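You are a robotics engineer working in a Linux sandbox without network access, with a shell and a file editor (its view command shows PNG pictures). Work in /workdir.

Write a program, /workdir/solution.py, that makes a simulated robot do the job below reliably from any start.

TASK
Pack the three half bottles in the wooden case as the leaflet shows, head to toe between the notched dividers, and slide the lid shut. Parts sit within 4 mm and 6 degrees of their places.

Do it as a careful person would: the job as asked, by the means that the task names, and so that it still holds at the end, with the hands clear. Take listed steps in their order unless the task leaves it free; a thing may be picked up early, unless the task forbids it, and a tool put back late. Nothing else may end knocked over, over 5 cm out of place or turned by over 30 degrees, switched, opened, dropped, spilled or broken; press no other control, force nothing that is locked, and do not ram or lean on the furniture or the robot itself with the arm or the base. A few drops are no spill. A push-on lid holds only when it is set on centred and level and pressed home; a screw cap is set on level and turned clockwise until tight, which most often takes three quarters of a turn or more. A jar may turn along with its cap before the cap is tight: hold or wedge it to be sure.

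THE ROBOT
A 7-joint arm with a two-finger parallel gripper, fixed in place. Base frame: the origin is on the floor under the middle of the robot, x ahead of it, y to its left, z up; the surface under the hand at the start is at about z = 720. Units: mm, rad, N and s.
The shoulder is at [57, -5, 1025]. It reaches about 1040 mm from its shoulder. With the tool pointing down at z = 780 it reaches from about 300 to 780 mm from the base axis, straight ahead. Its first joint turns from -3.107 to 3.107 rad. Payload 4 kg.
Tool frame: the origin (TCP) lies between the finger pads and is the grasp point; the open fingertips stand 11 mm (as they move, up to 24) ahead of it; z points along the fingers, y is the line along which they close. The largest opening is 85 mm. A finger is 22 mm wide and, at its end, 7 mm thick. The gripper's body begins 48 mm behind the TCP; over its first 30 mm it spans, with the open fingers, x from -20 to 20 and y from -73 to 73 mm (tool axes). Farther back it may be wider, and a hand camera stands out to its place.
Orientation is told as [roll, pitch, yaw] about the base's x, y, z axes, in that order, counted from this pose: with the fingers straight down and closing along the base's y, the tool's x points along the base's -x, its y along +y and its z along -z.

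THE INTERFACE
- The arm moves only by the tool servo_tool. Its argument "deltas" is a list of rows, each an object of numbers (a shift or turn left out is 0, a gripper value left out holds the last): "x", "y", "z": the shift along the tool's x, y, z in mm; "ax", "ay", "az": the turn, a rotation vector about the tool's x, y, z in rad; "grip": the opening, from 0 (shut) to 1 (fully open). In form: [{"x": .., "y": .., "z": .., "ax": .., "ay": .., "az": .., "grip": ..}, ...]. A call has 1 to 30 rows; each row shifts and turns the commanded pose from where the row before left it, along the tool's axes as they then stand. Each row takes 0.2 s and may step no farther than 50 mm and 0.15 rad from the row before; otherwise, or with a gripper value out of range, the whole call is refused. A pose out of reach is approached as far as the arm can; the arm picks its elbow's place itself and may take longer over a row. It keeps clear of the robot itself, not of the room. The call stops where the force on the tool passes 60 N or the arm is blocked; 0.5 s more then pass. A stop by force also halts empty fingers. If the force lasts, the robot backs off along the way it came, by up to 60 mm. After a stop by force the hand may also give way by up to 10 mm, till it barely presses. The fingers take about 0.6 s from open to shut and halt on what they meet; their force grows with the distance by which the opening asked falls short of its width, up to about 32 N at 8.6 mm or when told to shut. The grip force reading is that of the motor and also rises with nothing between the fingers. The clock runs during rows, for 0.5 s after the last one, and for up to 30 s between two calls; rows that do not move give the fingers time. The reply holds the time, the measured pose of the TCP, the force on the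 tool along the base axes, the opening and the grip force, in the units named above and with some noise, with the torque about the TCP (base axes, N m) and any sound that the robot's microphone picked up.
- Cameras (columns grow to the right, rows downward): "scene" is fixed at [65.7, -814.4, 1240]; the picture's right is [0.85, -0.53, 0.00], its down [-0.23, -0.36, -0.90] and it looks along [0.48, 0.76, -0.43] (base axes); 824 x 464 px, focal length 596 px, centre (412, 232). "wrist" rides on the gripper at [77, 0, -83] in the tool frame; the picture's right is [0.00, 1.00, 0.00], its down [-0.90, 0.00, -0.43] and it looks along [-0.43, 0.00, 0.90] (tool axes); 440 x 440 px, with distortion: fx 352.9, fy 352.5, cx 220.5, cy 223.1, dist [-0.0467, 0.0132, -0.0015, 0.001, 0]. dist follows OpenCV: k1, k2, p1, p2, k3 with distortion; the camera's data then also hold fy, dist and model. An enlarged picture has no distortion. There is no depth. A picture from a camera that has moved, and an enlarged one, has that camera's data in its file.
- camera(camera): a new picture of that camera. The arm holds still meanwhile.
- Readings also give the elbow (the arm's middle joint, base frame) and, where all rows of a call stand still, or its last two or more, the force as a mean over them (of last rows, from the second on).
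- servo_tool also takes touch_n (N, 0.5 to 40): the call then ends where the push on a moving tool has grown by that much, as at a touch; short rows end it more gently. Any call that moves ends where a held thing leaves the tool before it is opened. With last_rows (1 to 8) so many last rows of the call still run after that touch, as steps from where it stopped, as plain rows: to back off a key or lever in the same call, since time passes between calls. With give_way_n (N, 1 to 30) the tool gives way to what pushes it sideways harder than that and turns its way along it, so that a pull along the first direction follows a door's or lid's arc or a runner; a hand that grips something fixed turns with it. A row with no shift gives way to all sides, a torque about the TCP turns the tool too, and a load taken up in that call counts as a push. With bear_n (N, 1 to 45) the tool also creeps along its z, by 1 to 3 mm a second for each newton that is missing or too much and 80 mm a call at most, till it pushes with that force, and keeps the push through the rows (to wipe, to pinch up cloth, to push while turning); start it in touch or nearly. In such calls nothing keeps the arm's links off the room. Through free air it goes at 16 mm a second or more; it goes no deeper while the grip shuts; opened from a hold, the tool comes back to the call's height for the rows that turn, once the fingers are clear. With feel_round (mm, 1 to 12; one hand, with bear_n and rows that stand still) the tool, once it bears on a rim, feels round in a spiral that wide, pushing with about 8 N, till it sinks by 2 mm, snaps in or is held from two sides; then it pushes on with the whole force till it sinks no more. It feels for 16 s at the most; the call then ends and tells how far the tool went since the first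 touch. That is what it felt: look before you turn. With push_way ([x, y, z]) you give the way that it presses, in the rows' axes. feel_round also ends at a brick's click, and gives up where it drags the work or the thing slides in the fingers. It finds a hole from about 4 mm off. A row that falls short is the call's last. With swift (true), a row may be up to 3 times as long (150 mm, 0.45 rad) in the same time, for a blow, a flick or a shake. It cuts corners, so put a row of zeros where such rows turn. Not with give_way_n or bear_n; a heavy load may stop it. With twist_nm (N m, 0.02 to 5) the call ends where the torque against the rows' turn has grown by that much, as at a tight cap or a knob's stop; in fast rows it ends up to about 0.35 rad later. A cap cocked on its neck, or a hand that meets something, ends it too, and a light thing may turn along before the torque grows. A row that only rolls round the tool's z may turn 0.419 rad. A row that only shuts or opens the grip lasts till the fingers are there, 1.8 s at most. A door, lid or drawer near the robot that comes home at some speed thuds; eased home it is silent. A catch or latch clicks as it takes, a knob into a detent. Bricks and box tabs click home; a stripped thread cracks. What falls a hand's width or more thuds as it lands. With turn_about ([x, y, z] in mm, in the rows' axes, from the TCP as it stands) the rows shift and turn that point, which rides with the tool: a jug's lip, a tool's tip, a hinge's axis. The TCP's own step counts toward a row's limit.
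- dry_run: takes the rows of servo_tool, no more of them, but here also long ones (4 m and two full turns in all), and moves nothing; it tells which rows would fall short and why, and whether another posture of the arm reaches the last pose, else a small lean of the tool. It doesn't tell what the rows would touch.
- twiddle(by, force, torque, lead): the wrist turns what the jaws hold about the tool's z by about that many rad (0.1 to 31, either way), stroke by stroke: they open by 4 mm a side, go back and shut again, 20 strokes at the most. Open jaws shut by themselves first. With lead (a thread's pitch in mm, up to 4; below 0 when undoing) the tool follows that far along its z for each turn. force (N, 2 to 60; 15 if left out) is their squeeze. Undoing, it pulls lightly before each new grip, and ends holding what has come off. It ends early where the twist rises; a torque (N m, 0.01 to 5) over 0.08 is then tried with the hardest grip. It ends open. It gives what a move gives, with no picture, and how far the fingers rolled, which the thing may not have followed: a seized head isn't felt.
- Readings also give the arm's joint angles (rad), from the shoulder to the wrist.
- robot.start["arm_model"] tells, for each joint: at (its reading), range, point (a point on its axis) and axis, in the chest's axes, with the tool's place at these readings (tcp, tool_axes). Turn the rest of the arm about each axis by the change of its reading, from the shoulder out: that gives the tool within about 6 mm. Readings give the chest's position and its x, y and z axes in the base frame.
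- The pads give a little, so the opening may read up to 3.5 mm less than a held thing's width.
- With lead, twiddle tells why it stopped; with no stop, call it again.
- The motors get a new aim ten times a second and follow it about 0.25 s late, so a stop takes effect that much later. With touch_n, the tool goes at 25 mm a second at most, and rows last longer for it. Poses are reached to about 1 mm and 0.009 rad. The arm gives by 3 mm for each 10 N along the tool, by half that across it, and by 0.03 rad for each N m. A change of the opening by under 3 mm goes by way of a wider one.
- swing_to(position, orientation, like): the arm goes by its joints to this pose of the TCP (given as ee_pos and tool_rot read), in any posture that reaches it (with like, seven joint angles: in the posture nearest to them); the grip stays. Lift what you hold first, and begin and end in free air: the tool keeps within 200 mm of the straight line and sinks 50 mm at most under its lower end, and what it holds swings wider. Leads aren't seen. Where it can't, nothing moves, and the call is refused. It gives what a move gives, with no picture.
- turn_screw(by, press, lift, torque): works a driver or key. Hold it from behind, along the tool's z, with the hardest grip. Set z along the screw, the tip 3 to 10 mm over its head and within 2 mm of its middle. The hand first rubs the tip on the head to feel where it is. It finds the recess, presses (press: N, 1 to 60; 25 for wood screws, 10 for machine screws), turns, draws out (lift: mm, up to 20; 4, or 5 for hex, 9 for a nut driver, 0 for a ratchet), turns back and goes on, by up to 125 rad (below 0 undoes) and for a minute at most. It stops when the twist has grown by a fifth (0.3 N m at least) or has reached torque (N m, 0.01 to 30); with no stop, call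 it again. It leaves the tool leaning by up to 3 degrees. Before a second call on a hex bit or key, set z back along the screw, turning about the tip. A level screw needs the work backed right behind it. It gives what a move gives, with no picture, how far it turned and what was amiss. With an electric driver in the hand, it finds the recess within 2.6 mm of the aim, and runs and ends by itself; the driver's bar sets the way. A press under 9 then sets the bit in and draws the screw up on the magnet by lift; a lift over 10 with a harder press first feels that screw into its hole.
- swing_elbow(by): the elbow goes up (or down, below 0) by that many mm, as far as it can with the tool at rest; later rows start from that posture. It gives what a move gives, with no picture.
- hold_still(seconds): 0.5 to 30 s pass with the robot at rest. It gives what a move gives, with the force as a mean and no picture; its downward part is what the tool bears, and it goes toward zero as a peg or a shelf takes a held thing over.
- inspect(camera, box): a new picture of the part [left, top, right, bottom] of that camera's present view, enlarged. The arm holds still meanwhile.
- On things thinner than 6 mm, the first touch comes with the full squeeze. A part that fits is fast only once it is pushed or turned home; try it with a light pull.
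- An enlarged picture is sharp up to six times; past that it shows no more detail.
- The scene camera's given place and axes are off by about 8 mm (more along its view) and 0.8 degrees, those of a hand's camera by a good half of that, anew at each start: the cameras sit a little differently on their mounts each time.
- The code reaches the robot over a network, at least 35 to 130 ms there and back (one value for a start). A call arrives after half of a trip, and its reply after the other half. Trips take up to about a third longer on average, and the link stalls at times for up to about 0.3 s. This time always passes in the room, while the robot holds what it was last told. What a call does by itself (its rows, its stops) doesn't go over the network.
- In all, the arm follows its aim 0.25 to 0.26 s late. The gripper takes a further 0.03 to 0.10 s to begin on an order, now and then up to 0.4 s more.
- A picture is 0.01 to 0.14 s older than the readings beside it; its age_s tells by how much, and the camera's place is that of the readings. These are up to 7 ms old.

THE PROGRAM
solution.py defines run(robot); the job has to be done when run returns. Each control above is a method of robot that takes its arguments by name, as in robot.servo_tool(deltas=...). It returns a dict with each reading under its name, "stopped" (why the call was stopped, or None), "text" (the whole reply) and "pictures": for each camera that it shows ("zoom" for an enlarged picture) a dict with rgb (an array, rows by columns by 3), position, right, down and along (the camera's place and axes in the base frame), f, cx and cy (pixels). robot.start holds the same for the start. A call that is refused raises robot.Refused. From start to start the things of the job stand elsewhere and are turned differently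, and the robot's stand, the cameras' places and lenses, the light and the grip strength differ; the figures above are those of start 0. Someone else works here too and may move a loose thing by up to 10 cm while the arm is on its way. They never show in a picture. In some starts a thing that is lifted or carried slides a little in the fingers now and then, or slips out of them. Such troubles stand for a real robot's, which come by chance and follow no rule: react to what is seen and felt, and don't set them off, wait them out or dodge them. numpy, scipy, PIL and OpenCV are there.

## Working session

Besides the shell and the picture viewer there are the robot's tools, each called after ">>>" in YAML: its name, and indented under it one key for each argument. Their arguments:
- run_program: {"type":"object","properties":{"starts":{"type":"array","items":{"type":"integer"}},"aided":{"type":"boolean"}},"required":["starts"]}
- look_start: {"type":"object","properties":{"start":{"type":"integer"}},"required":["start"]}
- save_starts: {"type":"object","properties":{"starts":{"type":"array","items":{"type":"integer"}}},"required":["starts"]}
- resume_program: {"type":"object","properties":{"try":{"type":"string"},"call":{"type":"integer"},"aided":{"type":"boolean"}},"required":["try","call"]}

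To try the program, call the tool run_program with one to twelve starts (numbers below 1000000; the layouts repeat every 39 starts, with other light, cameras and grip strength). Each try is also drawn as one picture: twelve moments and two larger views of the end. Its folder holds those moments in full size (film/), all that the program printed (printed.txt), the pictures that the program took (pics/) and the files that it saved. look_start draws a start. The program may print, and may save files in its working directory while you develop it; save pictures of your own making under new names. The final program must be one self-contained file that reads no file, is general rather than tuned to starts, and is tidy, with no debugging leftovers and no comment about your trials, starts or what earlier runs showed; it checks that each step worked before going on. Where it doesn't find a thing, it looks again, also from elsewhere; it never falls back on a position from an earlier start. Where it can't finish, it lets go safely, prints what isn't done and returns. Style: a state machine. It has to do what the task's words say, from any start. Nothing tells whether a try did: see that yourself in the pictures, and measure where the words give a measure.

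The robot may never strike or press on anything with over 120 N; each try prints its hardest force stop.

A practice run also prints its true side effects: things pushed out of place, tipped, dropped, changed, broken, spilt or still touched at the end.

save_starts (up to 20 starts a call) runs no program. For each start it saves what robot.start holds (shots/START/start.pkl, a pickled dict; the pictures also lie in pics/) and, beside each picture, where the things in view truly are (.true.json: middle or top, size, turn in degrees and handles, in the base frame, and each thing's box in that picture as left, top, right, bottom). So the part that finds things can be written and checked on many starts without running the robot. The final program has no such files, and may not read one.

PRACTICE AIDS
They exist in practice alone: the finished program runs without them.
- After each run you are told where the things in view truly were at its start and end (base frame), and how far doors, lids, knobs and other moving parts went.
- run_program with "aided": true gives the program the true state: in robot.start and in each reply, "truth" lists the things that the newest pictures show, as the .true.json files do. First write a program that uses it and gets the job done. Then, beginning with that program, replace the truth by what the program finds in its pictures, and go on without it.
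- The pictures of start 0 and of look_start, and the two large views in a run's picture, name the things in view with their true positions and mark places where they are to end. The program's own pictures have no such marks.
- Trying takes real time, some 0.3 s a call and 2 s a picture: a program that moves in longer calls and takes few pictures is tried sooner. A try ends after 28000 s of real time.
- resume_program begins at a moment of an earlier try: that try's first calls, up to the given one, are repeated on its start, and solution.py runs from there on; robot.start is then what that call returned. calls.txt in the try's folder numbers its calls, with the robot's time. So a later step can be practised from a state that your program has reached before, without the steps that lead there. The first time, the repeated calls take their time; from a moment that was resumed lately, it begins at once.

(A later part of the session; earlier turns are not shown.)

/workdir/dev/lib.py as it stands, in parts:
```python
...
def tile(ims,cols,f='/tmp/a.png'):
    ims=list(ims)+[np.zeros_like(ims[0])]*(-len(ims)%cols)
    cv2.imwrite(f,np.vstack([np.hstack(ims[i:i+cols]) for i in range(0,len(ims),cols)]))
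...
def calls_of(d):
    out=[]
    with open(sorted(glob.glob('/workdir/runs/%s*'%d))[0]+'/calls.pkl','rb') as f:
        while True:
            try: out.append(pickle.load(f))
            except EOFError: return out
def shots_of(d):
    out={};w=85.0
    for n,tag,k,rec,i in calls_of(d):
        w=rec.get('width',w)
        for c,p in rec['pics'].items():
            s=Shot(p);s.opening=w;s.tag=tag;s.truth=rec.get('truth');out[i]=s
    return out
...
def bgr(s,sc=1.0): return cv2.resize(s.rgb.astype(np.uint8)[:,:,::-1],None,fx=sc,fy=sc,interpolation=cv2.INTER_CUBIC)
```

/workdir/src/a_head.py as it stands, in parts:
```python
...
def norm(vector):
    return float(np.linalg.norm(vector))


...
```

>>> run_program:
  starts: [39,41,47,49,51,58,59,65,68,40,42,44]
  aided: true

```text
start 39: the program ran to its end; ended at 674 s after 314 calls; force stops 0; side effects: none; picture: runs/017_start39/film.png
truly, at the start (base frame, mm): wooden case middle [565.0, 5.0, 769.0], turned 178.0 degrees; wide notched divider middle [410.0, 300.0, 745.0], turned -90.0 degrees; wide notched divider middle [450.0, 300.0, 745.0], turned -90.0 degrees; narrow notched divider middle [410.0, -300.0, 745.0], turned -90.0 degrees; narrow notched divider middle [450.0, -300.0, 745.0], turned -90.0 degrees; red wine half bottle middle [684.0, 300.0, 763.0], turned 180.0 degrees; white wine half bottle middle [610.0, 300.0, 763.0], turned 0.0 degrees; rose wine half bottle middle [536.0, 300.0, 763.0], turned 180.0 degrees; sliding lid middle [617.0, -314.0, 757.0], turned -90.0 degrees
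truly, at the end (base frame, mm): wooden case middle [565.0, 5.0, 769.0], turned 178.0 degrees; red wine half bottle middle [568.0, 80.0, 763.0], turned 88.0 degrees; white wine half bottle middle [536.0, 299.0, 763.0], turned 180.0 degrees; rose wine half bottle middle [563.0, -68.0, 763.0], turned 88.0 degrees; sliding lid middle [525.0, 7.0, 814.0], turned 177.0 degrees
set_divider, lower pale divider: it missed the slots
carry, white bottle: it left the fingers
SEARCH white bottle

start 41: the program ran to its end; ended at 327 s after 165 calls; force stops 0; side effects: case red is still touched; picture: runs/017_start41/film.png
truly, at the start (base frame, mm): wooden case middle [685.0, 51.0, 769.0], turned -95.0 degrees; wide notched divider middle [510.0, 350.0, 745.0], turned -90.0 degrees; wide notched divider middle [550.0, 350.0, 745.0], turned -90.0 degrees; narrow notched divider middle [510.0, -250.0, 745.0], turned -90.0 degrees; narrow notched divider middle [550.0, -250.0, 745.0], turned -90.0 degrees; red wine half bottle middle [784.0, 350.0, 763.0], turned 180.0 degrees; white wine half bottle middle [710.0, 350.0, 763.0], turned 0.0 degrees; rose wine half bottle middle [636.0, 350.0, 763.0], turned 180.0 degrees; sliding lid middle [717.0, -264.0, 757.0], turned -90.0 degrees
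truly, at the end (base frame, mm): wooden case middle [685.0, 50.0, 769.0], turned -95.0 degrees; wide notched divider middle [693.0, 130.0, 745.0], turned 175.0 degrees; wide notched divider middle [550.0, 350.0, 745.0], turned -90.0 degrees; narrow notched divider middle [550.0, -250.0, 745.0], turned -90.0 degrees; red wine half bottle middle [779.0, 348.0, 851.0], turned -180.0 degrees; white wine half bottle middle [636.0, 350.0, 763.0], turned -180.0 degrees; rose wine half bottle middle [759.0, 44.0, 763.0], turned 174.0 degrees; sliding lid middle [717.0, -264.0, 757.0], turned -90.0 degrees; leaflet middle [983.0, 147.0, 853.0], turned -92.0 degrees
set_divider, lower pale divider: it stuck in the slots
carry, red bottle: the arm fell short: stopped in row 9: the arm was blocked; the commanded pose is now the measured one
put_back, red bottle: the arm fell short: stopped in row 3: the arm was blocked; the commanded pose is now the measured one
put_back, red bottle: the arm fell short: out of reach
put_back, red bottle: the arm fell short: out of reach

start 47: the program ran to its end; ended at 124 s after 49 calls; force stops 0; side effects: none; picture: runs/017_start47/film.png
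truly, at the start (base frame, mm): wooden case middle [687.0, -6.0, 769.0], turned -93.0 degrees; wide notched divider middle [510.0, 300.0, 745.0], turned -90.0 degrees; wide notched divider middle [550.0, 300.0, 745.0], turned -90.0 degrees; narrow notched divider middle [510.0, -300.0, 745.0], turned -90.0 degrees; narrow notched divider middle [550.0, -300.0, 745.0], turned -90.0 degrees; red wine half bottle middle [784.0, 300.0, 763.0], turned 180.0 degrees; white wine half bottle middle [710.0, 300.0, 763.0], turned 0.0 degrees; rose wine half bottle middle [636.0, 300.0, 763.0], turned 180.0 degrees; sliding lid middle [717.0, -314.0, 757.0], turned -90.0 degrees
truly, at the end (base frame, mm): wooden case middle [687.0, -6.0, 769.0], turned -93.0 degrees; wide notched divider middle [510.0, 300.0, 745.0], turned -90.0 degrees; wide notched divider middle [550.0, 300.0, 745.0], turned -90.0 degrees; narrow notched divider middle [510.0, -300.0, 745.0], turned -90.0 degrees; narrow notched divider middle [550.0, -300.0, 745.0], turned -90.0 degrees; red wine half bottle middle [784.0, 300.0, 763.0], turned 180.0 degrees; white wine half bottle middle [710.0, 300.0, 763.0], turned 0.0 degrees; rose wine half bottle middle [636.0, 300.0, 763.0], turned 180.0 degrees; sliding lid middle [717.0, -314.0, 757.0], turned -90.0 degrees
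pick, lower dark divider: it has moved
pick, lower dark divider: it has moved
pick, lower dark divider: it has moved
pick, lower dark divider: it has moved

start 49: the program ran to its end; ended at 327 s after 163 calls; force stops 0; side effects: case red is still touched; picture: runs/017_start49/film.png
truly, at the start (base frame, mm): wooden case middle [622.0, 152.0, 769.0], turned -96.0 degrees; wide notched divider middle [460.0, 450.0, 745.0], turned -90.0 degrees; wide notched divider middle [500.0, 450.0, 745.0], turned -90.0 degrees; narrow notched divider middle [460.0, -150.0, 745.0], turned -90.0 degrees; narrow notched divider middle [500.0, -150.0, 745.0], turned -90.0 degrees; red wine half bottle middle [734.0, 450.0, 763.0], turned 180.0 degrees; white wine half bottle middle [660.0, 450.0, 763.0], turned 0.0 degrees; rose wine half bottle middle [586.0, 450.0, 763.0], turned 180.0 degrees; sliding lid middle [667.0, -164.0, 757.0], turned -90.0 degrees
truly, at the end (base frame, mm): wooden case middle [622.0, 153.0, 769.0], turned -96.0 degrees; wide notched divider middle [631.0, 232.0, 745.0], turned 174.0 degrees; wide notched divider middle [500.0, 450.0, 745.0], turned -90.0 degrees; narrow notched divider middle [500.0, -150.0, 745.0], turned -90.0 degrees; red wine half bottle middle [727.0, 447.0, 841.0], turned 180.0 degrees; white wine half bottle middle [586.0, 450.0, 763.0], turned -180.0 degrees; rose wine half bottle middle [696.0, 146.0, 763.0], turned 174.0 degrees; sliding lid middle [667.0, -164.0, 757.0], turned -90.0 degrees; leaflet middle [916.0, 201.0, 853.0], turned -87.0 degrees
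set_divider, lower pale divider: it stuck in the slots
carry, red bottle: the arm fell short: out of reach
put_back, red bottle: the arm fell short: stopped in row 7: the arm was blocked; the commanded pose is now the measured one
put_back, red bottle: the arm fell short: stopped in row 7: the arm was blocked; the commanded pose is now the measured one
put_back, red bottle: the arm fell short: stopped in row 3: the arm was blocked; the commanded pose is now the measured one

start 51: the program ran to its end; ended at 589 s after 304 calls; force stops 0; side effects: none; picture: runs/017_start51/film.png
truly, at the start (base frame, mm): wooden case middle [517.0, 62.0, 769.0], turned -90.0 degrees; wide notched divider middle [360.0, 350.0, 745.0], turned -90.0 degrees; wide notched divider middle [400.0, 350.0, 745.0], turned -90.0 degrees; narrow notched divider middle [360.0, -250.0, 745.0], turned -90.0 degrees; narrow notched divider middle [400.0, -250.0, 745.0], turned -90.0 degrees; red wine half bottle middle [634.0, 350.0, 763.0], turned 180.0 degrees; white wine half bottle middle [560.0, 350.0, 763.0], turned 0.0 degrees; rose wine half bottle middle [486.0, 350.0, 763.0], turned 180.0 degrees; sliding lid middle [567.0, -264.0, 757.0], turned -90.0 degrees
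truly, at the end (base frame, mm): wooden case middle [517.0, 62.0, 769.0], turned -90.0 degrees; sliding lid middle [516.0, 56.0, 814.0], turned -90.0 degrees; leaflet middle [825.0, 53.0, 853.0], turned -90.0 degrees

start 58: the program ran to its end; ended at 296 s after 145 calls; force stops 0; side effects: case red is still touched; picture: runs/017_start58/film.png
truly, at the start (base frame, mm): wooden case middle [643.0, 45.0, 769.0], turned -91.0 degrees; wide notched divider middle [510.0, 350.0, 745.0], turned -90.0 degrees; wide notched divider middle [550.0, 350.0, 745.0], turned -90.0 degrees; narrow notched divider middle [510.0, -250.0, 745.0], turned -90.0 degrees; narrow notched divider middle [550.0, -250.0, 745.0], turned -90.0 degrees; red wine half bottle middle [784.0, 350.0, 763.0], turned 180.0 degrees; white wine half bottle middle [710.0, 350.0, 763.0], turned 0.0 degrees; rose wine half bottle middle [636.0, 350.0, 763.0], turned 180.0 degrees; sliding lid middle [717.0, -264.0, 757.0], turned -90.0 degrees
truly, at the end (base frame, mm): wooden case middle [643.0, 45.0, 769.0], turned -91.0 degrees; wide notched divider middle [644.0, 125.0, 745.0], turned 179.0 degrees; wide notched divider middle [550.0, 350.0, 745.0], turned -90.0 degrees; narrow notched divider middle [550.0, -250.0, 745.0], turned -90.0 degrees; red wine half bottle middle [788.0, 351.0, 892.0], turned 180.0 degrees; white wine half bottle middle [636.0, 351.0, 763.0], turned -180.0 degrees; rose wine half bottle middle [718.0, 44.0, 763.0], turned 180.0 degrees; sliding lid middle [717.0, -264.0, 757.0], turned -90.0 degrees; leaflet middle [971.0, 210.0, 853.0], turned -85.0 degrees
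carry, red bottle: the arm fell short: out of reach
put_back, red bottle: the arm fell short: stopped in row 7: the arm was blocked; the commanded pose is now the measured one
put_back, red bottle: the arm fell short: out of reach
put_back, red bottle: the arm fell short: out of reach

start 59: the program ran to its end; ended at 378 s after 205 calls; force stops 0; side effects: case rose is still touched; picture: runs/017_start59/film.png
truly, at the start (base frame, mm): wooden case middle [635.0, 147.0, 769.0], turned -83.0 degrees; wide notched divider middle [460.0, 450.0, 745.0], turned -90.0 degrees; wide notched divider middle [500.0, 450.0, 745.0], turned -90.0 degrees; narrow notched divider middle [460.0, -150.0, 745.0], turned -90.0 degrees; narrow notched divider middle [500.0, -150.0, 745.0], turned -90.0 degrees; red wine half bottle middle [734.0, 450.0, 763.0], turned 180.0 degrees; white wine half bottle middle [660.0, 450.0, 763.0], turned 0.0 degrees; rose wine half bottle middle [586.0, 450.0, 763.0], turned 180.0 degrees; sliding lid middle [667.0, -164.0, 757.0], turned -90.0 degrees
truly, at the end (base frame, mm): wooden case middle [635.0, 147.0, 769.0], turned -83.0 degrees; wide notched divider middle [626.0, 226.0, 745.0], turned -173.0 degrees; wide notched divider middle [492.0, 450.0, 748.0], turned -90.0 degrees; narrow notched divider middle [500.0, -150.0, 745.0], turned -90.0 degrees; red wine half bottle middle [734.0, 450.0, 763.0], turned 180.0 degrees; white wine half bottle middle [660.0, 450.0, 763.0], turned 0.0 degrees; rose wine half bottle middle [587.0, 383.0, 790.0], turned -165.0 degrees; sliding lid middle [667.0, -164.0, 757.0], turned -90.0 degrees; leaflet middle [906.0, 344.0, 853.0], turned -91.0 degrees
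set_divider, lower pale divider: it stuck in the slots
set_divider, lower pale divider: it missed the slots
carry, rose bottle: it left the fingers
SEARCH rose bottle
pick, white bottle: the fingers met something
pick, white bottle: the fingers met something
pick, white bottle: the fingers met something
pick, white bottle: the fingers met something

start 65: the program ran to its end; ended at 666 s after 336 calls; force stops 0; side effects: none; picture: runs/017_start65/film.png
truly, at the start (base frame, mm): wooden case middle [544.0, 108.0, 769.0], turned 87.0 degrees; wide notched divider middle [410.0, 400.0, 745.0], turned -90.0 degrees; wide notched divider middle [450.0, 400.0, 745.0], turned -90.0 degrees; narrow notched divider middle [410.0, -200.0, 745.0], turned -90.0 degrees; narrow notched divider middle [450.0, -200.0, 745.0], turned -90.0 degrees; red wine half bottle middle [684.0, 400.0, 763.0], turned 180.0 degrees; white wine half bottle middle [610.0, 400.0, 763.0], turned 0.0 degrees; rose wine half bottle middle [536.0, 400.0, 763.0], turned 180.0 degrees; sliding lid middle [617.0, -214.0, 757.0], turned -90.0 degrees
truly, at the end (base frame, mm): wooden case middle [542.0, 106.0, 769.0], turned 87.0 degrees; sliding lid middle [542.0, 111.0, 814.0], turned 87.0 degrees
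carry, white bottle: the arm fell short: out of reach
carry, white bottle: the arm fell short: out of reach

start 68: the program ran to its end; ended at 821 s after 383 calls; force stops 0; side effects: none; picture: runs/017_start68/film.png
truly, at the start (base frame, mm): wooden case middle [555.0, 13.0, 769.0], turned -178.0 degrees; wide notched divider middle [410.0, 300.0, 745.0], turned -90.0 degrees; wide notched divider middle [450.0, 300.0, 745.0], turned -90.0 degrees; narrow notched divider middle [410.0, -300.0, 745.0], turned -90.0 degrees; narrow notched divider middle [450.0, -300.0, 745.0], turned -90.0 degrees; red wine half bottle middle [684.0, 300.0, 763.0], turned 180.0 degrees; white wine half bottle middle [610.0, 300.0, 763.0], turned 0.0 degrees; rose wine half bottle middle [536.0, 300.0, 763.0], turned 180.0 degrees; sliding lid middle [617.0, -314.0, 757.0], turned -90.0 degrees; leaflet middle [860.0, 58.0, 853.0], turned -92.0 degrees
truly, at the end (base frame, mm): wooden case middle [555.0, 12.0, 769.0], turned -178.0 degrees; wide notched divider middle [410.0, 300.0, 745.0], turned -90.0 degrees; narrow notched divider middle [410.0, -301.0, 745.0], turned -90.0 degrees; red wine half bottle middle [684.0, 285.0, 763.0], turned -180.0 degrees; white wine half bottle middle [591.0, 246.0, 795.0], turned 113.0 degrees; sliding lid middle [550.0, 12.0, 814.0], turned -178.0 degrees; leaflet middle [860.0, 58.0, 853.0], turned -92.0 degrees
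SEARCH lower dark divider
carry, lower pale divider: it left the fingers
SEARCH lower pale divider
set_bottle, rose bottle: nothing bears it
set_bottle, red bottle: nothing bears it
put_back, red bottle: it left the fingers
SEARCH red bottle
set_bottle, white bottle: nothing bears it
set_bottle, white bottle: nothing bears it
carry, white bottle: it left the fingers
SEARCH white bottle
set_divider, upper pale divider: it missed the slots

start 40: the program ran to its end; ended at 681 s after 354 calls; force stops 0; side effects: none; picture: runs/017_start40/film.png
truly, at the start (base frame, mm): wooden case middle [589.0, 56.0, 769.0], turned -93.0 degrees; wide notched divider middle [410.0, 350.0, 745.0], turned -90.0 degrees; wide notched divider middle [450.0, 350.0, 745.0], turned -90.0 degrees; narrow notched divider middle [410.0, -250.0, 745.0], turned -90.0 degrees; narrow notched divider middle [450.0, -250.0, 745.0], turned -90.0 degrees; red wine half bottle middle [684.0, 350.0, 763.0], turned 180.0 degrees; white wine half bottle middle [610.0, 350.0, 763.0], turned 0.0 degrees; rose wine half bottle middle [536.0, 350.0, 763.0], turned 180.0 degrees; sliding lid middle [617.0, -264.0, 757.0], turned -90.0 degrees
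truly, at the end (base frame, mm): wooden case middle [590.0, 57.0, 769.0], turned -93.0 degrees; sliding lid middle [590.0, 52.0, 814.0], turned -93.0 degrees; leaflet middle [869.0, 136.0, 853.0], turned -94.0 degrees
set_divider, upper dark divider: it missed the slots
set_divider, upper dark divider: it stuck in the slots
set_divider, upper dark divider: it stuck in the slots

start 42: the program ran to its end; ended at 296 s after 149 calls; force stops 0; side effects: case white is still touched; picture: runs/017_start42/film.png
truly, at the start (base frame, mm): wooden case middle [555.0, -2.0, 769.0], turned -95.0 degrees; wide notched divider middle [460.0, 300.0, 745.0], turned -90.0 degrees; wide notched divider middle [500.0, 300.0, 745.0], turned -90.0 degrees; narrow notched divider middle [460.0, -300.0, 745.0], turned -90.0 degrees; narrow notched divider middle [500.0, -300.0, 745.0], turned -90.0 degrees; red wine half bottle middle [734.0, 300.0, 763.0], turned 180.0 degrees; white wine half bottle middle [660.0, 300.0, 763.0], turned 0.0 degrees; rose wine half bottle middle [586.0, 300.0, 763.0], turned 180.0 degrees; sliding lid middle [667.0, -314.0, 757.0], turned -90.0 degrees
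truly, at the end (base frame, mm): wooden case middle [556.0, -2.0, 769.0], turned -96.0 degrees; wide notched divider middle [564.0, 78.0, 745.0], turned 175.0 degrees; wide notched divider middle [500.0, 300.0, 745.0], turned -90.0 degrees; narrow notched divider middle [500.0, -300.0, 745.0], turned -90.0 degrees; red wine half bottle middle [734.0, 300.0, 763.0], turned -180.0 degrees; white wine half bottle middle [660.0, 300.0, 763.0], turned 0.0 degrees; rose wine half bottle middle [630.0, -7.0, 763.0], turned 175.0 degrees; sliding lid middle [667.0, -314.0, 757.0], turned -90.0 degrees; leaflet middle [923.0, 209.0, 853.0], turned -86.0 degrees
pick, red bottle: the fingers met something
pick, red bottle: the fingers met something
pick, red bottle: the fingers met something
pick, red bottle: the fingers met something

start 44: the program ran to its end; ended at 572 s after 290 calls; force stops 0; side effects: none; picture: runs/017_start44/film.png
truly, at the start (base frame, mm): wooden case middle [613.0, 8.0, 769.0], turned -94.0 degrees; wide notched divider middle [510.0, 300.0, 745.0], turned -90.0 degrees; wide notched divider middle [550.0, 300.0, 745.0], turned -90.0 degrees; narrow notched divider middle [510.0, -300.0, 745.0], turned -90.0 degrees; narrow notched divider middle [550.0, -300.0, 745.0], turned -90.0 degrees; red wine half bottle middle [784.0, 300.0, 763.0], turned 180.0 degrees; white wine half bottle middle [710.0, 300.0, 763.0], turned 0.0 degrees; rose wine half bottle middle [636.0, 300.0, 763.0], turned 180.0 degrees; sliding lid middle [717.0, -314.0, 757.0], turned -90.0 degrees
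truly, at the end (base frame, mm): wooden case middle [613.0, 8.0, 769.0], turned -94.0 degrees; sliding lid middle [613.0, 3.0, 814.0], turned -94.0 degrees
```

```bash
cd /workdir; cat > dev/slips.py <<'E'
exec(open('/workdir/dev/lib.py').read())
for run in sys.argv[1:]:
    C=calls_of(run);held=None
    for n,tag,k,rec,i in C:
        if 'width' not in rec or n!='servo_tool': continue
        g=k['deltas'][0].get('grip')
        if g==0 and rec['width']>4: held=(rec['time'],np.array(rec['ee_pos']),rec['width'],rec['grip_force'],tag);path=0;last=held[1];lt=rec['time'];continue
        if g is not None and held: 
            if len(sys.argv)<3: print(run,held[4],'held %.0f s, path %.0f'%(rec['time']-held[0],path),'force',held[3])
            held=None
        if held:
            p=np.array(rec['ee_pos']);path+=norm(p-last)
            if rec['width']<held[2]-5:
                print(run,i,tag,'SLIP after %.1f s'%(rec['time']-held[0]),'from',held[1],'call from',last,'to',p,'path %.0f'%path,'force',held[3],'rows',len(k['deltas']),rec['stopped'] and rec['stopped'][:50]);held=None
            last=p
E
python3 dev/slips.py $(ls runs | grep "^017\|^015"); python3 dev/slips.py 017_start68;python3 dev/slips.py 017_start39
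```

```text
015_start12 38 SET_DIVIDER lower dark divider SLIP after 23.9 s from [360.1 373.2 774.8] call from [541.4 141.9 824.8] to [541.5 142.  789.6] path 512 force 27.4 rows 19 stopped in row 19: the force on the tool changed b
015_start2 27 CARRY lower dark divider SLIP after 4.2 s from [509.6 373.2 774.2] call from [510.7 373.1 798.9] to [508.5 373.3 881.1] path 107 force 34.9 rows 9 stopped in row 8: the held thing left the tool; th
017_start39 129 CARRY white bottle SLIP after 2.7 s from [607.  280.5 771. ] call from [607.  280.5 771. ] to [601.2 281.5 799.3] path 29 force 22.4 rows 7 None
017_start59 124 CARRY rose bottle SLIP after 6.9 s from [582.6 469.1 771.6] call from [582.6 467.7 882. ] to [657.2 288.2 881.5] path 305 force 40.0 rows 16 stopped in row 10: the held thing left the tool; t
017_start68 32 CARRY lower pale divider SLIP after 2.2 s from [ 410.1 -339.1  774.3] call from [ 410.1 -339.1  774.3] to [ 409.2 -339.1  798.3] path 24 force 24.1 rows 7 None
017_start68 151 PUT_BACK red bottle SLIP after 31.7 s from [683.1 319.6 772.7] call from [572.4  83.6 883. ] to [675.4 308.2 887.2] path 855 force 23.6 rows 22 stopped in row 20: the held thing left the tool; t
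017_start68 235 CARRY white bottle SLIP after 7.4 s from [534.9 352.9 772.7] call from [535.6 352.  884.2] to [518.8 183.2 882.4] path 281 force 23.7 rows 20 stopped in row 10: the held thing left the tool; t
017_start68 32 CARRY lower pale divider SLIP after 2.2 s from [ 410.1 -339.1  774.3] call from [ 410.1 -339.1  774.3] to [ 409.2 -339.1  798.3] path 24 force 24.1 rows 7 None
017_start68 PICK rose bottle held 42 s, path 1219 force 23.9
017_start68 PICK rose bottle held 20 s, path 599 force 24.2
017_start68 PICK white bottle held 25 s, path 302 force 23.9
017_start68 151 PUT_BACK red bottle SLIP after 31.7 s from [683.1 319.6 772.7] call from [572.4  83.6 883. ] to [675.4 308.2 887.2] path 855 force 23.6 rows 22 stopped in row 20: the held thing left the tool; t
017_start68 PICK white bottle held 41 s, path 1143 force 23.3
017_start68 PICK white bottle held 40 s, path 1146 force 23.7
017_start68 235 CARRY white bottle SLIP after 7.4 s from [534.9 352.9 772.7] call from [535.6 352.  884.2] to [518.8 183.2 882.4] path 281 force 23.7 rows 20 stopped in row 10: the held thing left the tool; t
017_start68 PICK upper dark divider held 25 s, path 560 force 24.2
017_start68 PICK upper pale divider held 34 s, path 840 force 24.0
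017_start68 LEVEL_DIVIDER upper pale divider held 21 s, path 330 force 23.9
017_start68 PICK lid held 60 s, path 1091 force 23.8
017_start39 PICK lower dark divider held 32 s, path 647 force 21.4
017_start39 PICK lower pale divider held 32 s, path 803 force 22.2
017_start39 LEVEL_DIVIDER lower pale divider held 24 s, path 321 force 21.7
017_start39 PICK rose bottle held 23 s, path 614 force 21.3
017_start39 129 CARRY white bottle SLIP after 2.7 s from [607.  280.5 771. ] call from [607.  280.5 771. ] to [601.2 281.5 799.3] path 29 force 22.4 rows 7 None
017_start39 PICK white bottle held 26 s, path 355 force 21.6
017_start39 PICK red bottle held 22 s, path 484 force 21.7
017_start39 PICK upper dark divider held 30 s, path 614 force 21.8
017_start39 PICK upper pale divider held 29 s, path 612 force 21.9
017_start39 PICK lid held 68 s, path 1131 force 21.9
```

View /workdir/runs/017_start59/film.png

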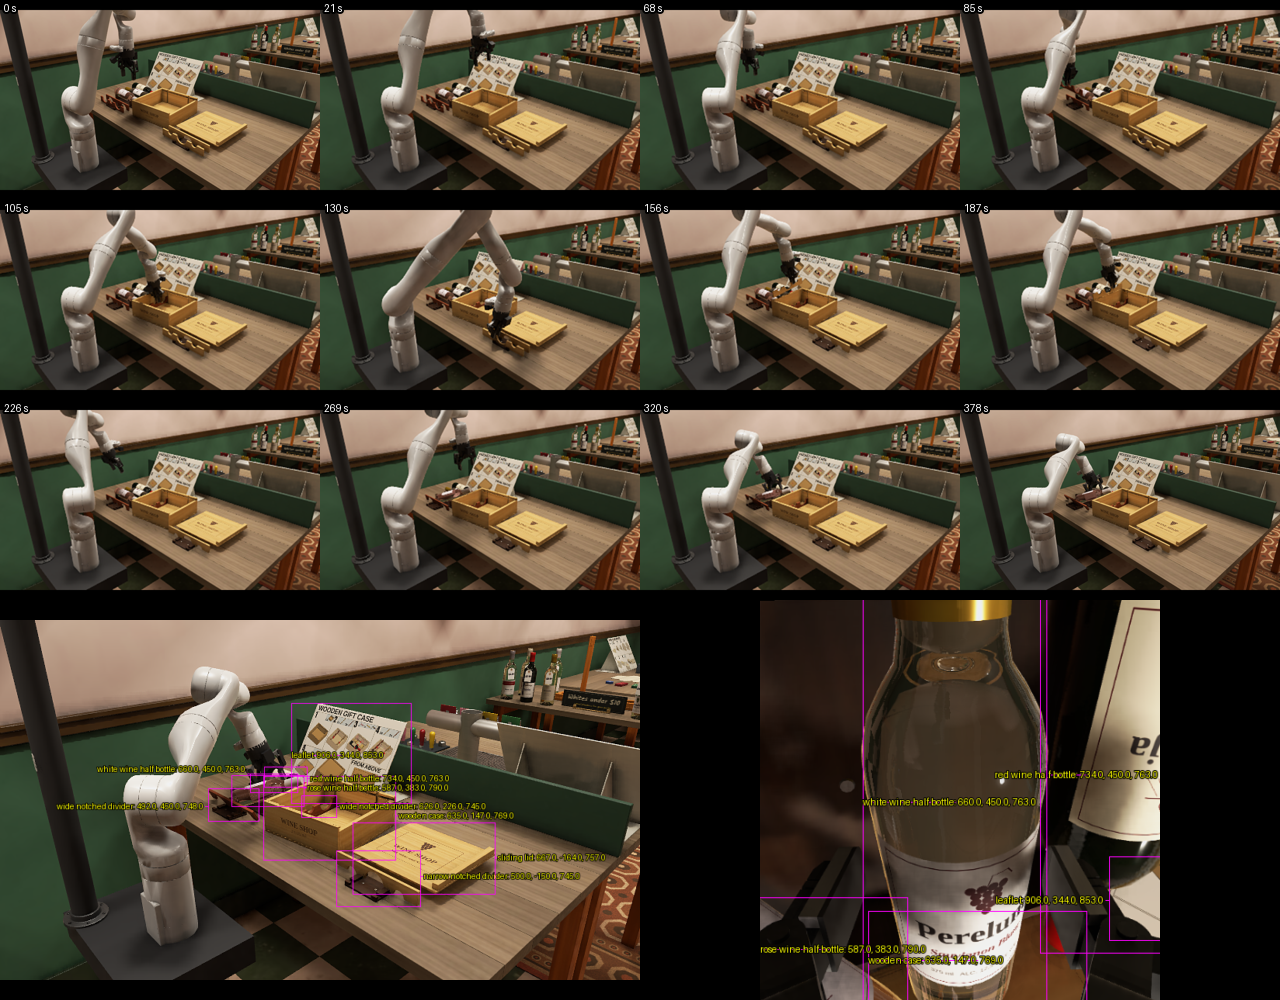

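```bash
cd /workdir && cat > /tmp/q.py <<'E'
exec(open('/workdir/dev/lib.py').read())
ims=[]
for run,after in (('017_start59',124),('017_start68',32),('017_start68',235)):
    S=shots_of(run);ids=[i for i in sorted(S) if i>after][:4];print(run,ids)
    for i in ids:
        im=bgr(S[i]);cv2.putText(im,str(i),(4,16),0,0.6,(0,255,0),2);ims.append(im)
    print([(t['name'][:8],t['centre'],t['yaw'],t['tilt']) for t in S[ids[2]].truth])
tile(ims,4)
E
python3 /tmp/q.py
```

```text
017_start59 [125, 130, 132, 134]
[('wooden c', [635.0, 149.0, 769.0], -83.0, 0), ('wide not', [627.0, 229.0, 745.0], -173.0, 0), ('wide not', [497.0, 450.0, 745.0], -90.0, 168), ('narrow n', [644.0, 69.0, 745.0], -173.0, 0), ('narrow n', [500.0, -150.0, 745.0], -90.0, 180), ('red wine', [734.0, 450.0, 763.0], 180.0, 90), ('white wi', [660.0, 450.0, 763.0], 0.0, 90), ('rose win', [586.0, 386.0, 791.0], -157.0, 70), ('sliding ', [667.0, -164.0, 757.0], -90.0, 0), ('leaflet', [906.0, 344.0, 853.0], -91.0, 0)]
017_start68 [33, 37, 39, 41]
[('wooden c', [555.0, 13.0, 769.0], -178.0, 0), ('wide not', [410.0, 300.0, 745.0], -90.0, 0), ('wide not', [450.0, 300.0, 745.0], -90.0, 180), ('narrow n', [410.0, -301.0, 745.0], -90.0, 0), ('narrow n', [450.0, -300.0, 745.0], -90.0, 180), ('red wine', [684.0, 300.0, 763.0], 180.0, 90), ('white wi', [610.0, 300.0, 763.0], 0.0, 90), ('rose win', [536.0, 300.0, 763.0], 180.0, 90), ('sliding ', [617.0, -314.0, 757.0], -90.0, 0)]
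017_start68 [236, 240, 242, 244]
[('wooden c', [555.0, 13.0, 769.0], -178.0, 0), ('wide not', [410.0, 300.0, 745.0], -90.0, 0), ('wide not', [450.0, 300.0, 745.0], -90.0, 180), ('narrow n', [410.0, -301.0, 745.0], -90.0, 0), ('narrow n', [450.0, -300.0, 745.0], -90.0, 180), ('red wine', [684.0, 285.0, 763.0], -180.0, 90), ('white wi', [561.0, 233.0, 798.0], -177.0, 68), ('rose win', [557.0, -61.0, 756.0], 89.0, 90), ('sliding ', [617.0, -314.0, 757.0], -90.0, 0), ('leaflet', [860.0, 58.0, 853.0], -92.0, 0)]
```

View /tmp/a.png

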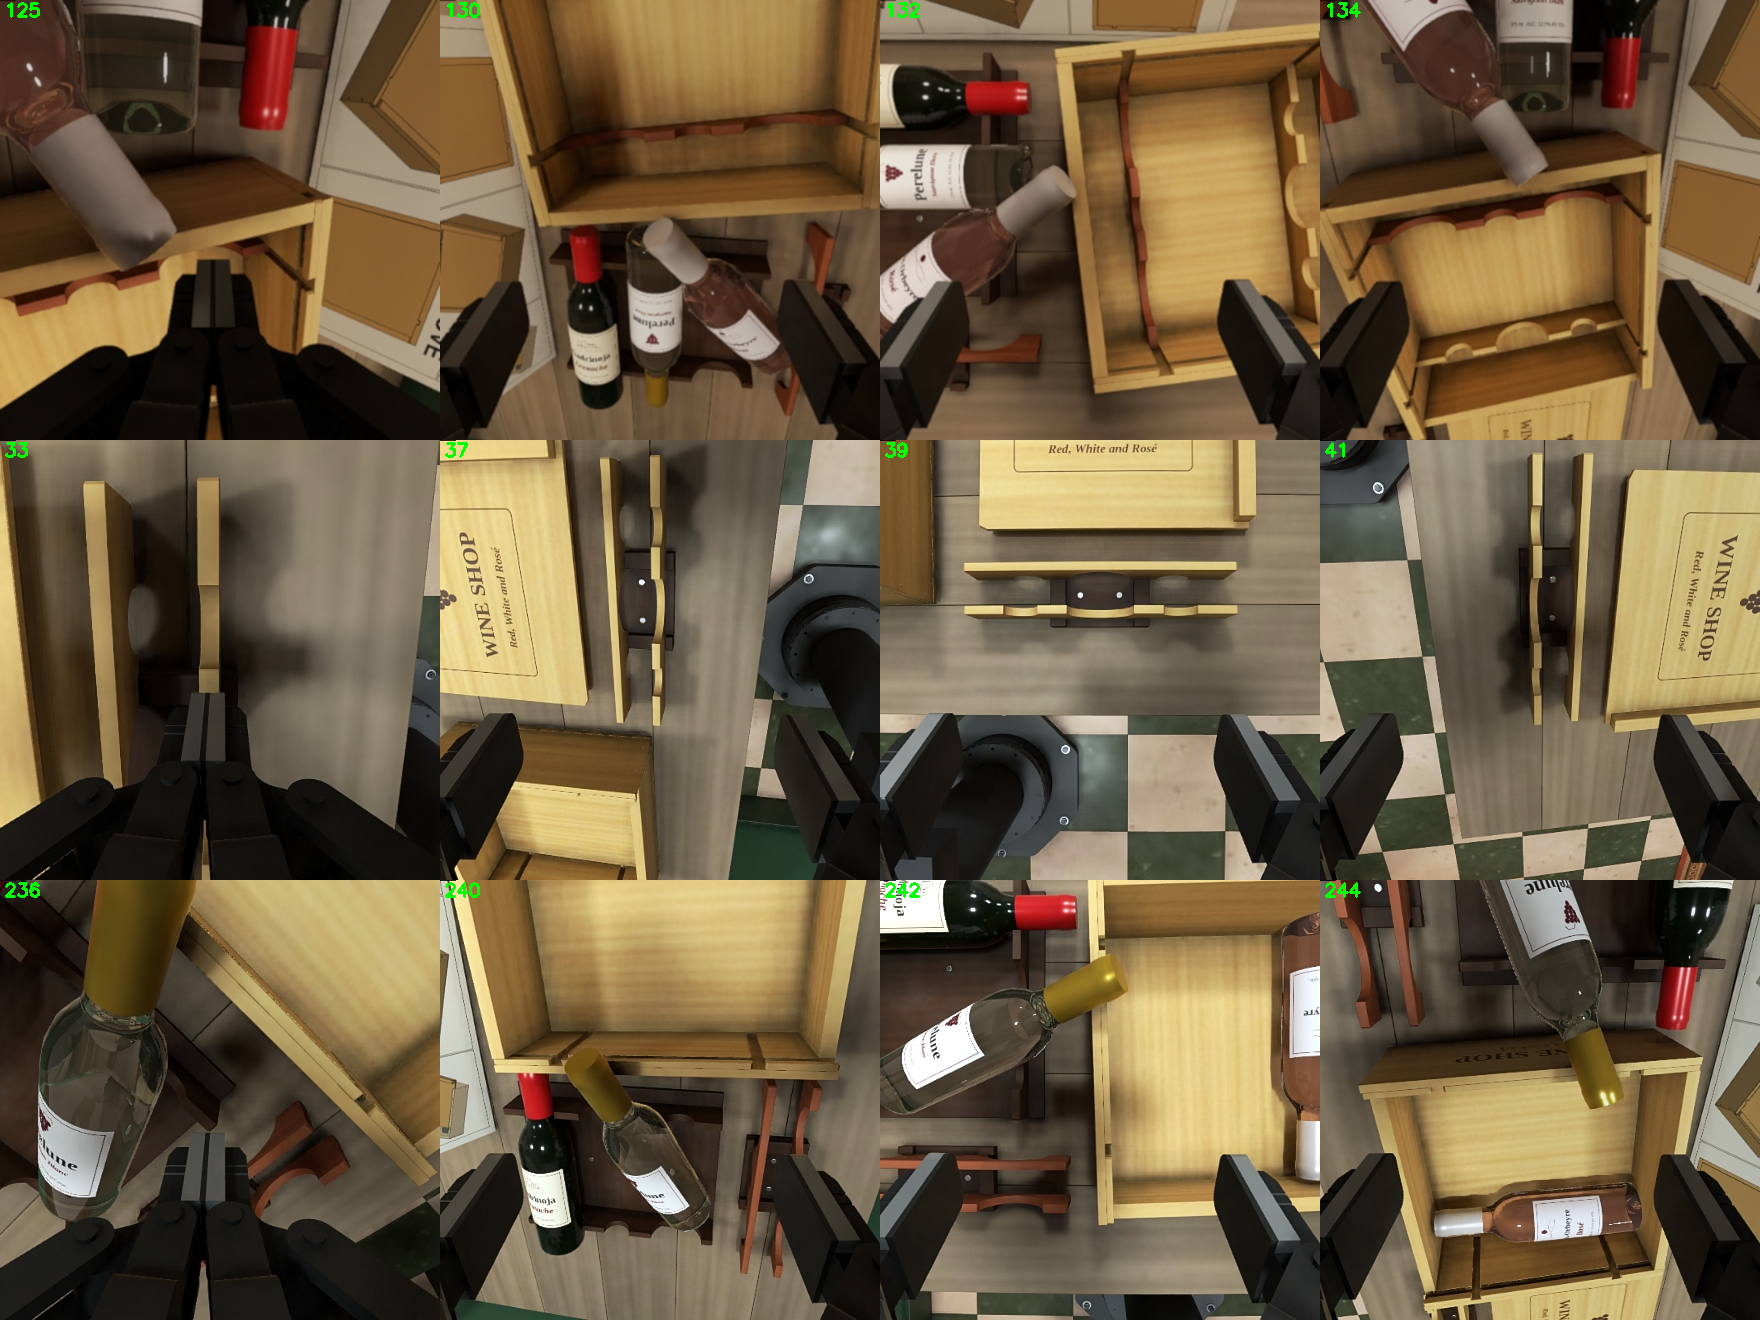

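```bash
cd /workdir && for r in 41 49 58; do echo "--- $r"; grep -A22 "== PICK red" runs/017_start$r/dbg.txt | grep "plan\|send\|!!" | sed -e 's/^ *//' -e 's/  */ /g' | cut -c1-190 | tail -9; done; echo; grep -B7 "!! the arm" runs/017_start65/dbg.txt | sed -e 's/^ *//' -e 's/  */ /g' | cut -c1-190 | head -20; grep "plan" runs/017_start65/dbg.txt
```

```text
--- 41
send 149 t 301.5 [773.6 368.3 787.8] [0.382, 0.091, -1.538] F [0.5, -1.2, -0.6] T [-0.05, -0.01, 0.01] w 69.2 0.1 q [ 0.4 1.2 -0.3 0.7 0.5 0.9 0.9] 
send 150 t 304.1 [780.3 370.1 770.3] [0.38, 0.091, -1.538] F [0.6, -1.0, 0.1] T [0.02, 0.01, 0.0] w 69.2 0.0 q [ 0.4 1.3 -0.3 0.7 0.5 0.9 0.9] 
send 151 t 305.8 [780.2 369.7 771.4] [0.382, 0.092, -1.536] F [0.8, 0.3, 0.0] T [-0.19, 0.02, -0.02] w 60.1 32.4 q [ 0.4 1.3 -0.3 0.7 0.5 0.9 0.9] 
send 153 t 308.6 [782. 370.6 799.1] [0.382, 0.098, -1.536] F [-1.2, -0.1, -6.0] T [-0.06, 0.06, 0.06] w 60.1 32.6 q [ 0.4 1.2 -0.3 0.6 0.5 0.9 0.9] 
send 154 t 311.5 [770.6 365.8 831.1] [0.319, 0.067, -1.54] F [1.2, -0.5, -7.4] T [-0.04, 0.05, 0.0] w 60.1 32.6 q [ 0.4 1.2 -0.3 0.5 0.4 1.1 1. ] stopped in row 9: the arm was blocked; the c
!! the arm fell short: stopped in row 9: the arm was blocked; the commanded pose is now the measured one
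send 156 t 314.3 [767.6 364.2 866.5] [0.302, 0.057, -1.541] F [0.4, 0.6, -6.3] T [-0.04, 0.02, 0.0] w 60.1 33.0 q [ 0.4 1.2 -0.3 0.4 0.4 1.2 1. ] 
send 157 t 316.0 [775.1 367.5 852.8] [0.349, 0.077, -1.538] F [-0.4, -0.5, -8.1] T [-0.07, 0.02, 0.03] w 60.1 32.6 q [ 0.4 1.2 -0.3 0.5 0.4 1.1 0.9] stopped in row 3: the arm was blocked; th
!! the arm fell short: stopped in row 3: the arm was blocked; the commanded pose is now the measured one
--- 49
send 148 t 302.2 [723. 464.1 787.7] [0.382, 0.187, -1.498] F [-0.3, -0.2, -0.4] T [0.0, 0.02, -0.03] w 69.2 0.0 q [ 0.6 1.2 -0. 0.8 0.1 0.8 0.9] 
send 149 t 303.0 [724. 464. 786.6] [0.382, 0.187, -1.498] F [-0.1, 0.2, 0.7] T [-0.01, 0.02, 0.01] w 69.2 0.0 q [ 0.6 1.2 -0. 0.7 0.1 0.8 0.9] 
send 150 t 305.4 [731.3 467.4 771.3] [0.382, 0.187, -1.498] F [0.1, -0.4, 1.0] T [0.0, -0.01, 0.02] w 69.2 0.1 q [ 0.6 1.2 -0. 0.7 0.1 0.8 0.9] 
send 151 t 307.0 [730.8 467.3 771.2] [0.381, 0.187, -1.498] F [-2.2, -0.3, -0.3] T [0.06, -0.02, 0.02] w 59.8 38.4 q [ 0.6 1.2 -0. 0.7 0.1 0.8 0.9] 
send 153 t 309.0 [729.7 464.4 775.9] [0.366, 0.171, -1.506] F [3.6, 0.8, -6.8] T [-0.08, -0.1, -0.18] w 59.8 38.2 q [ 0.6 1.2 -0. 0.7 0.1 0.8 0.9] 
!! the arm fell short: out of reach
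send 155 t 314.6 [719.6 458.3 832.5] [0.305, 0.14, -1.51] F [0.1, 0.4, -5.7] T [-0.02, 0.03, 0.01] w 59.8 38.6 q [ 0.6 1.2 -0.1 0.5 0.1 1.1 0.9] stopped in row 22: the arm was blocked; the c
send 156 t 317.0 [719.6 460.1 822.9] [0.324, 0.147, -1.508] F [-0.2, -0.1, -5.6] T [-0.06, 0.03, -0.02] w 59.8 38.2 q [ 0.6 1.2 -0.1 0.6 0.1 1. 0.9] stopped in row 7: the arm was blocked; th
!! the arm fell short: stopped in row 7: the arm was blocked; the commanded pose is now the measured one
--- 58
send 129 t 273.6 [780.9 367.3 879.8] [0.375, 0.091, -1.539] F [0.1, 0.2, -0.3] T [0.01, 0.0, -0.01] w 69.4 0.1 q [ 0.5 1.1 -0.1 0.5 0.2 1.1 1. ] 
send 131 t 276.9 [774.6 365.9 787. ] [0.386, 0.094, -1.532] F [-0.8, 0.4, -1.5] T [0.0, 0.0, -0.01] w 69.4 0.0 q [ 0.5 1.2 -0.1 0.7 0.2 0.8 1. ] 
send 132 t 279.3 [780.9 367.3 771.5] [0.386, 0.094, -1.532] F [-0.2, -0.1, 0.5] T [-0.02, 0.02, 0.02] w 69.4 0.0 q [ 0.5 1.2 -0.1 0.7 0.2 0.8 1. ] 
send 133 t 280.5 [780.8 367.3 771.7] [0.387, 0.094, -1.532] F [-0.1, -0.8, -0.3] T [0.01, 0.0, -0.02] w 59.9 40.4 q [ 0.5 1.2 -0.1 0.7 0.2 0.8 1. ] 
send 135 t 282.6 [778.6 367.2 788.3] [0.377, 0.089, -1.532] F [-0.2, 0.9, -7.5] T [-0.04, 0.05, 0.03] w 59.9 40.7 q [ 0.5 1.2 -0.1 0.7 0.2 0.9 1. ] 
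!! the arm fell short: out of reach
send 137 t 287.6 [769.2 361.7 833.6] [0.319, 0.061, -1.538] F [0.6, 1.2, -6.7] T [-0.08, 0.05, 0.03] w 59.9 40.1 q [ 0.5 1.2 -0.1 0.5 0.2 1.1 1. ] stopped in row 19: the arm was blocked; the
send 138 t 290.1 [773.8 363.7 843.1] [0.339, 0.07, -1.536] F [0.5, 0.1, -7.0] T [-0.06, 0.01, 0.01] w 59.9 39.9 q [ 0.5 1.2 -0.1 0.5 0.2 1.1 1. ] stopped in row 7: the arm was blocked; the c
!! the arm fell short: stopped in row 7: the arm was blocked; the commanded pose is now the measured one

settle 1 [-0.4 0.1 0.1] [ 2. -4. -0.]
send 111 t 233.6 [607.2 380.4 771.4] [0.376, -0.002, -1.569] F [0.1, 0.2, -0.2] T [-0.02, 0.02, -0.02] w 69.2 0.0 q [ 1. 1. 0.5 1.4 -0.2 0.6 1. ] 
settle 0 [-0.3 -0.3 -0.5] [ 2. -4. -0.]
send 112 t 234.8 [607. 380.4 771.5] [0.381, -0.002, -1.569] F [-0.4, -0.5, 1.8] T [0.08, -0.02, 0.08] w 60.0 40.6 q [ 1. 1. 0.5 1.4 -0.2 0.6 1. ] 
picture, call 113
== CARRY white bottle call 113 t 234.8 real 380 cpu 36
send 114 t 236.8 [602. 381.3 789.3] [0.358, -0.003, -1.569] F [-4.7, 0.7, -2.3] T [0.1, 0.23, -0.07] w 58.1 40.5 q [ 1. 1. 0.5 1.4 -0.2 0.6 1. ] 
!! the arm fell short: out of reach
--
settle 0 [ 0.6 0.3 -0.7] [-5. 2. -3.]
send 129 t 270.4 [606.6 382.9 770.9] [0.38, 0.005, -1.568] F [-0.7, 0.1, 0.7] T [0.01, 0.0, -0.02] w 68.9 0.1 q [ 0.9 1. 0.4 1.4 -0.2 0.6 1. ] 
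settle 0 [ 0.2 -0.5 0. ] [-5. -0. -3.]
send 130 t 272.1 [607.2 382.4 771.3] [0.382, 0.005, -1.568] F [0.3, -1.3, 2.7] T [0.45, 0.04, 0.23] w 59.5 41.0 q [ 0.9 1. 0.4 1.4 -0.2 0.6 1. ] 
picture, call 131
== CARRY white bottle call 131 t 272.1 real 420 cpu 39
send 132 t 274.7 [600.4 383.7 790.7] [0.361, 0.003, -1.571] F [-7.3, 0.2, -0.3] T [-0.06, 0.18, -0.25] w 56.0 40.3 q [ 0.9 0.9 0.4 1.4 -0.2 0.6 1. ] 
!! the arm fell short: out of reach
    plan 3.05 [23.5 -0.  29.5] z [ 0.    0.25 -0.97] [ 0.25 -0.01 -0.97] rest 12.0
    plan 0.44 [38.5 -0.  29.5] z [-0.    0.25 -0.97] [ 0.25 -0.01 -0.97] rest 0.0
    plan 0.0 [-20.   -3.1   7.9] z [ 0.37  0.   -0.93] [-0.37  0.02 -0.93] rest 0.0
    plan 0.19 [-20.    3.1   7.9] z [ 0.37 -0.   -0.93] [-0.19 -0.   -0.98] rest 0.0
    plan 0.19 [-20.    3.1   7.9] z [ 0.37 -0.   -0.93] [-0.19 -0.   -0.98] rest 0.0
    plan 0.19 [-20.    3.1   7.9] z [ 0.37  0.   -0.93] [-0.19 -0.   -0.98] rest 0.0
    plan 1.39 [-18.3  -0.8   8.3] z [ 0.09  0.2  -0.98] [ 0.35 -0.22 -0.91] rest 0.0
    plan 1.13 [-54.   -1.6   8.3] z [ 0.19  0.   -0.98] [-0. -0. -1.] rest 0.0
    plan 0.52 [23.5 -0.  29.5] z [ 0.    0.25 -0.97] [ 0.25 -0.01 -0.97] rest 0.0
    plan 0.29 [38.5 -0.  29.5] z [ 0.    0.25 -0.97] [ 0.25 -0.01 -0.97] rest 0.0
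    plan 0.43 [122.5   3.6  33. ] z [-0.15 -0.   -0.99] [ 0.15 -0.01 -0.99] rest 0.0
```

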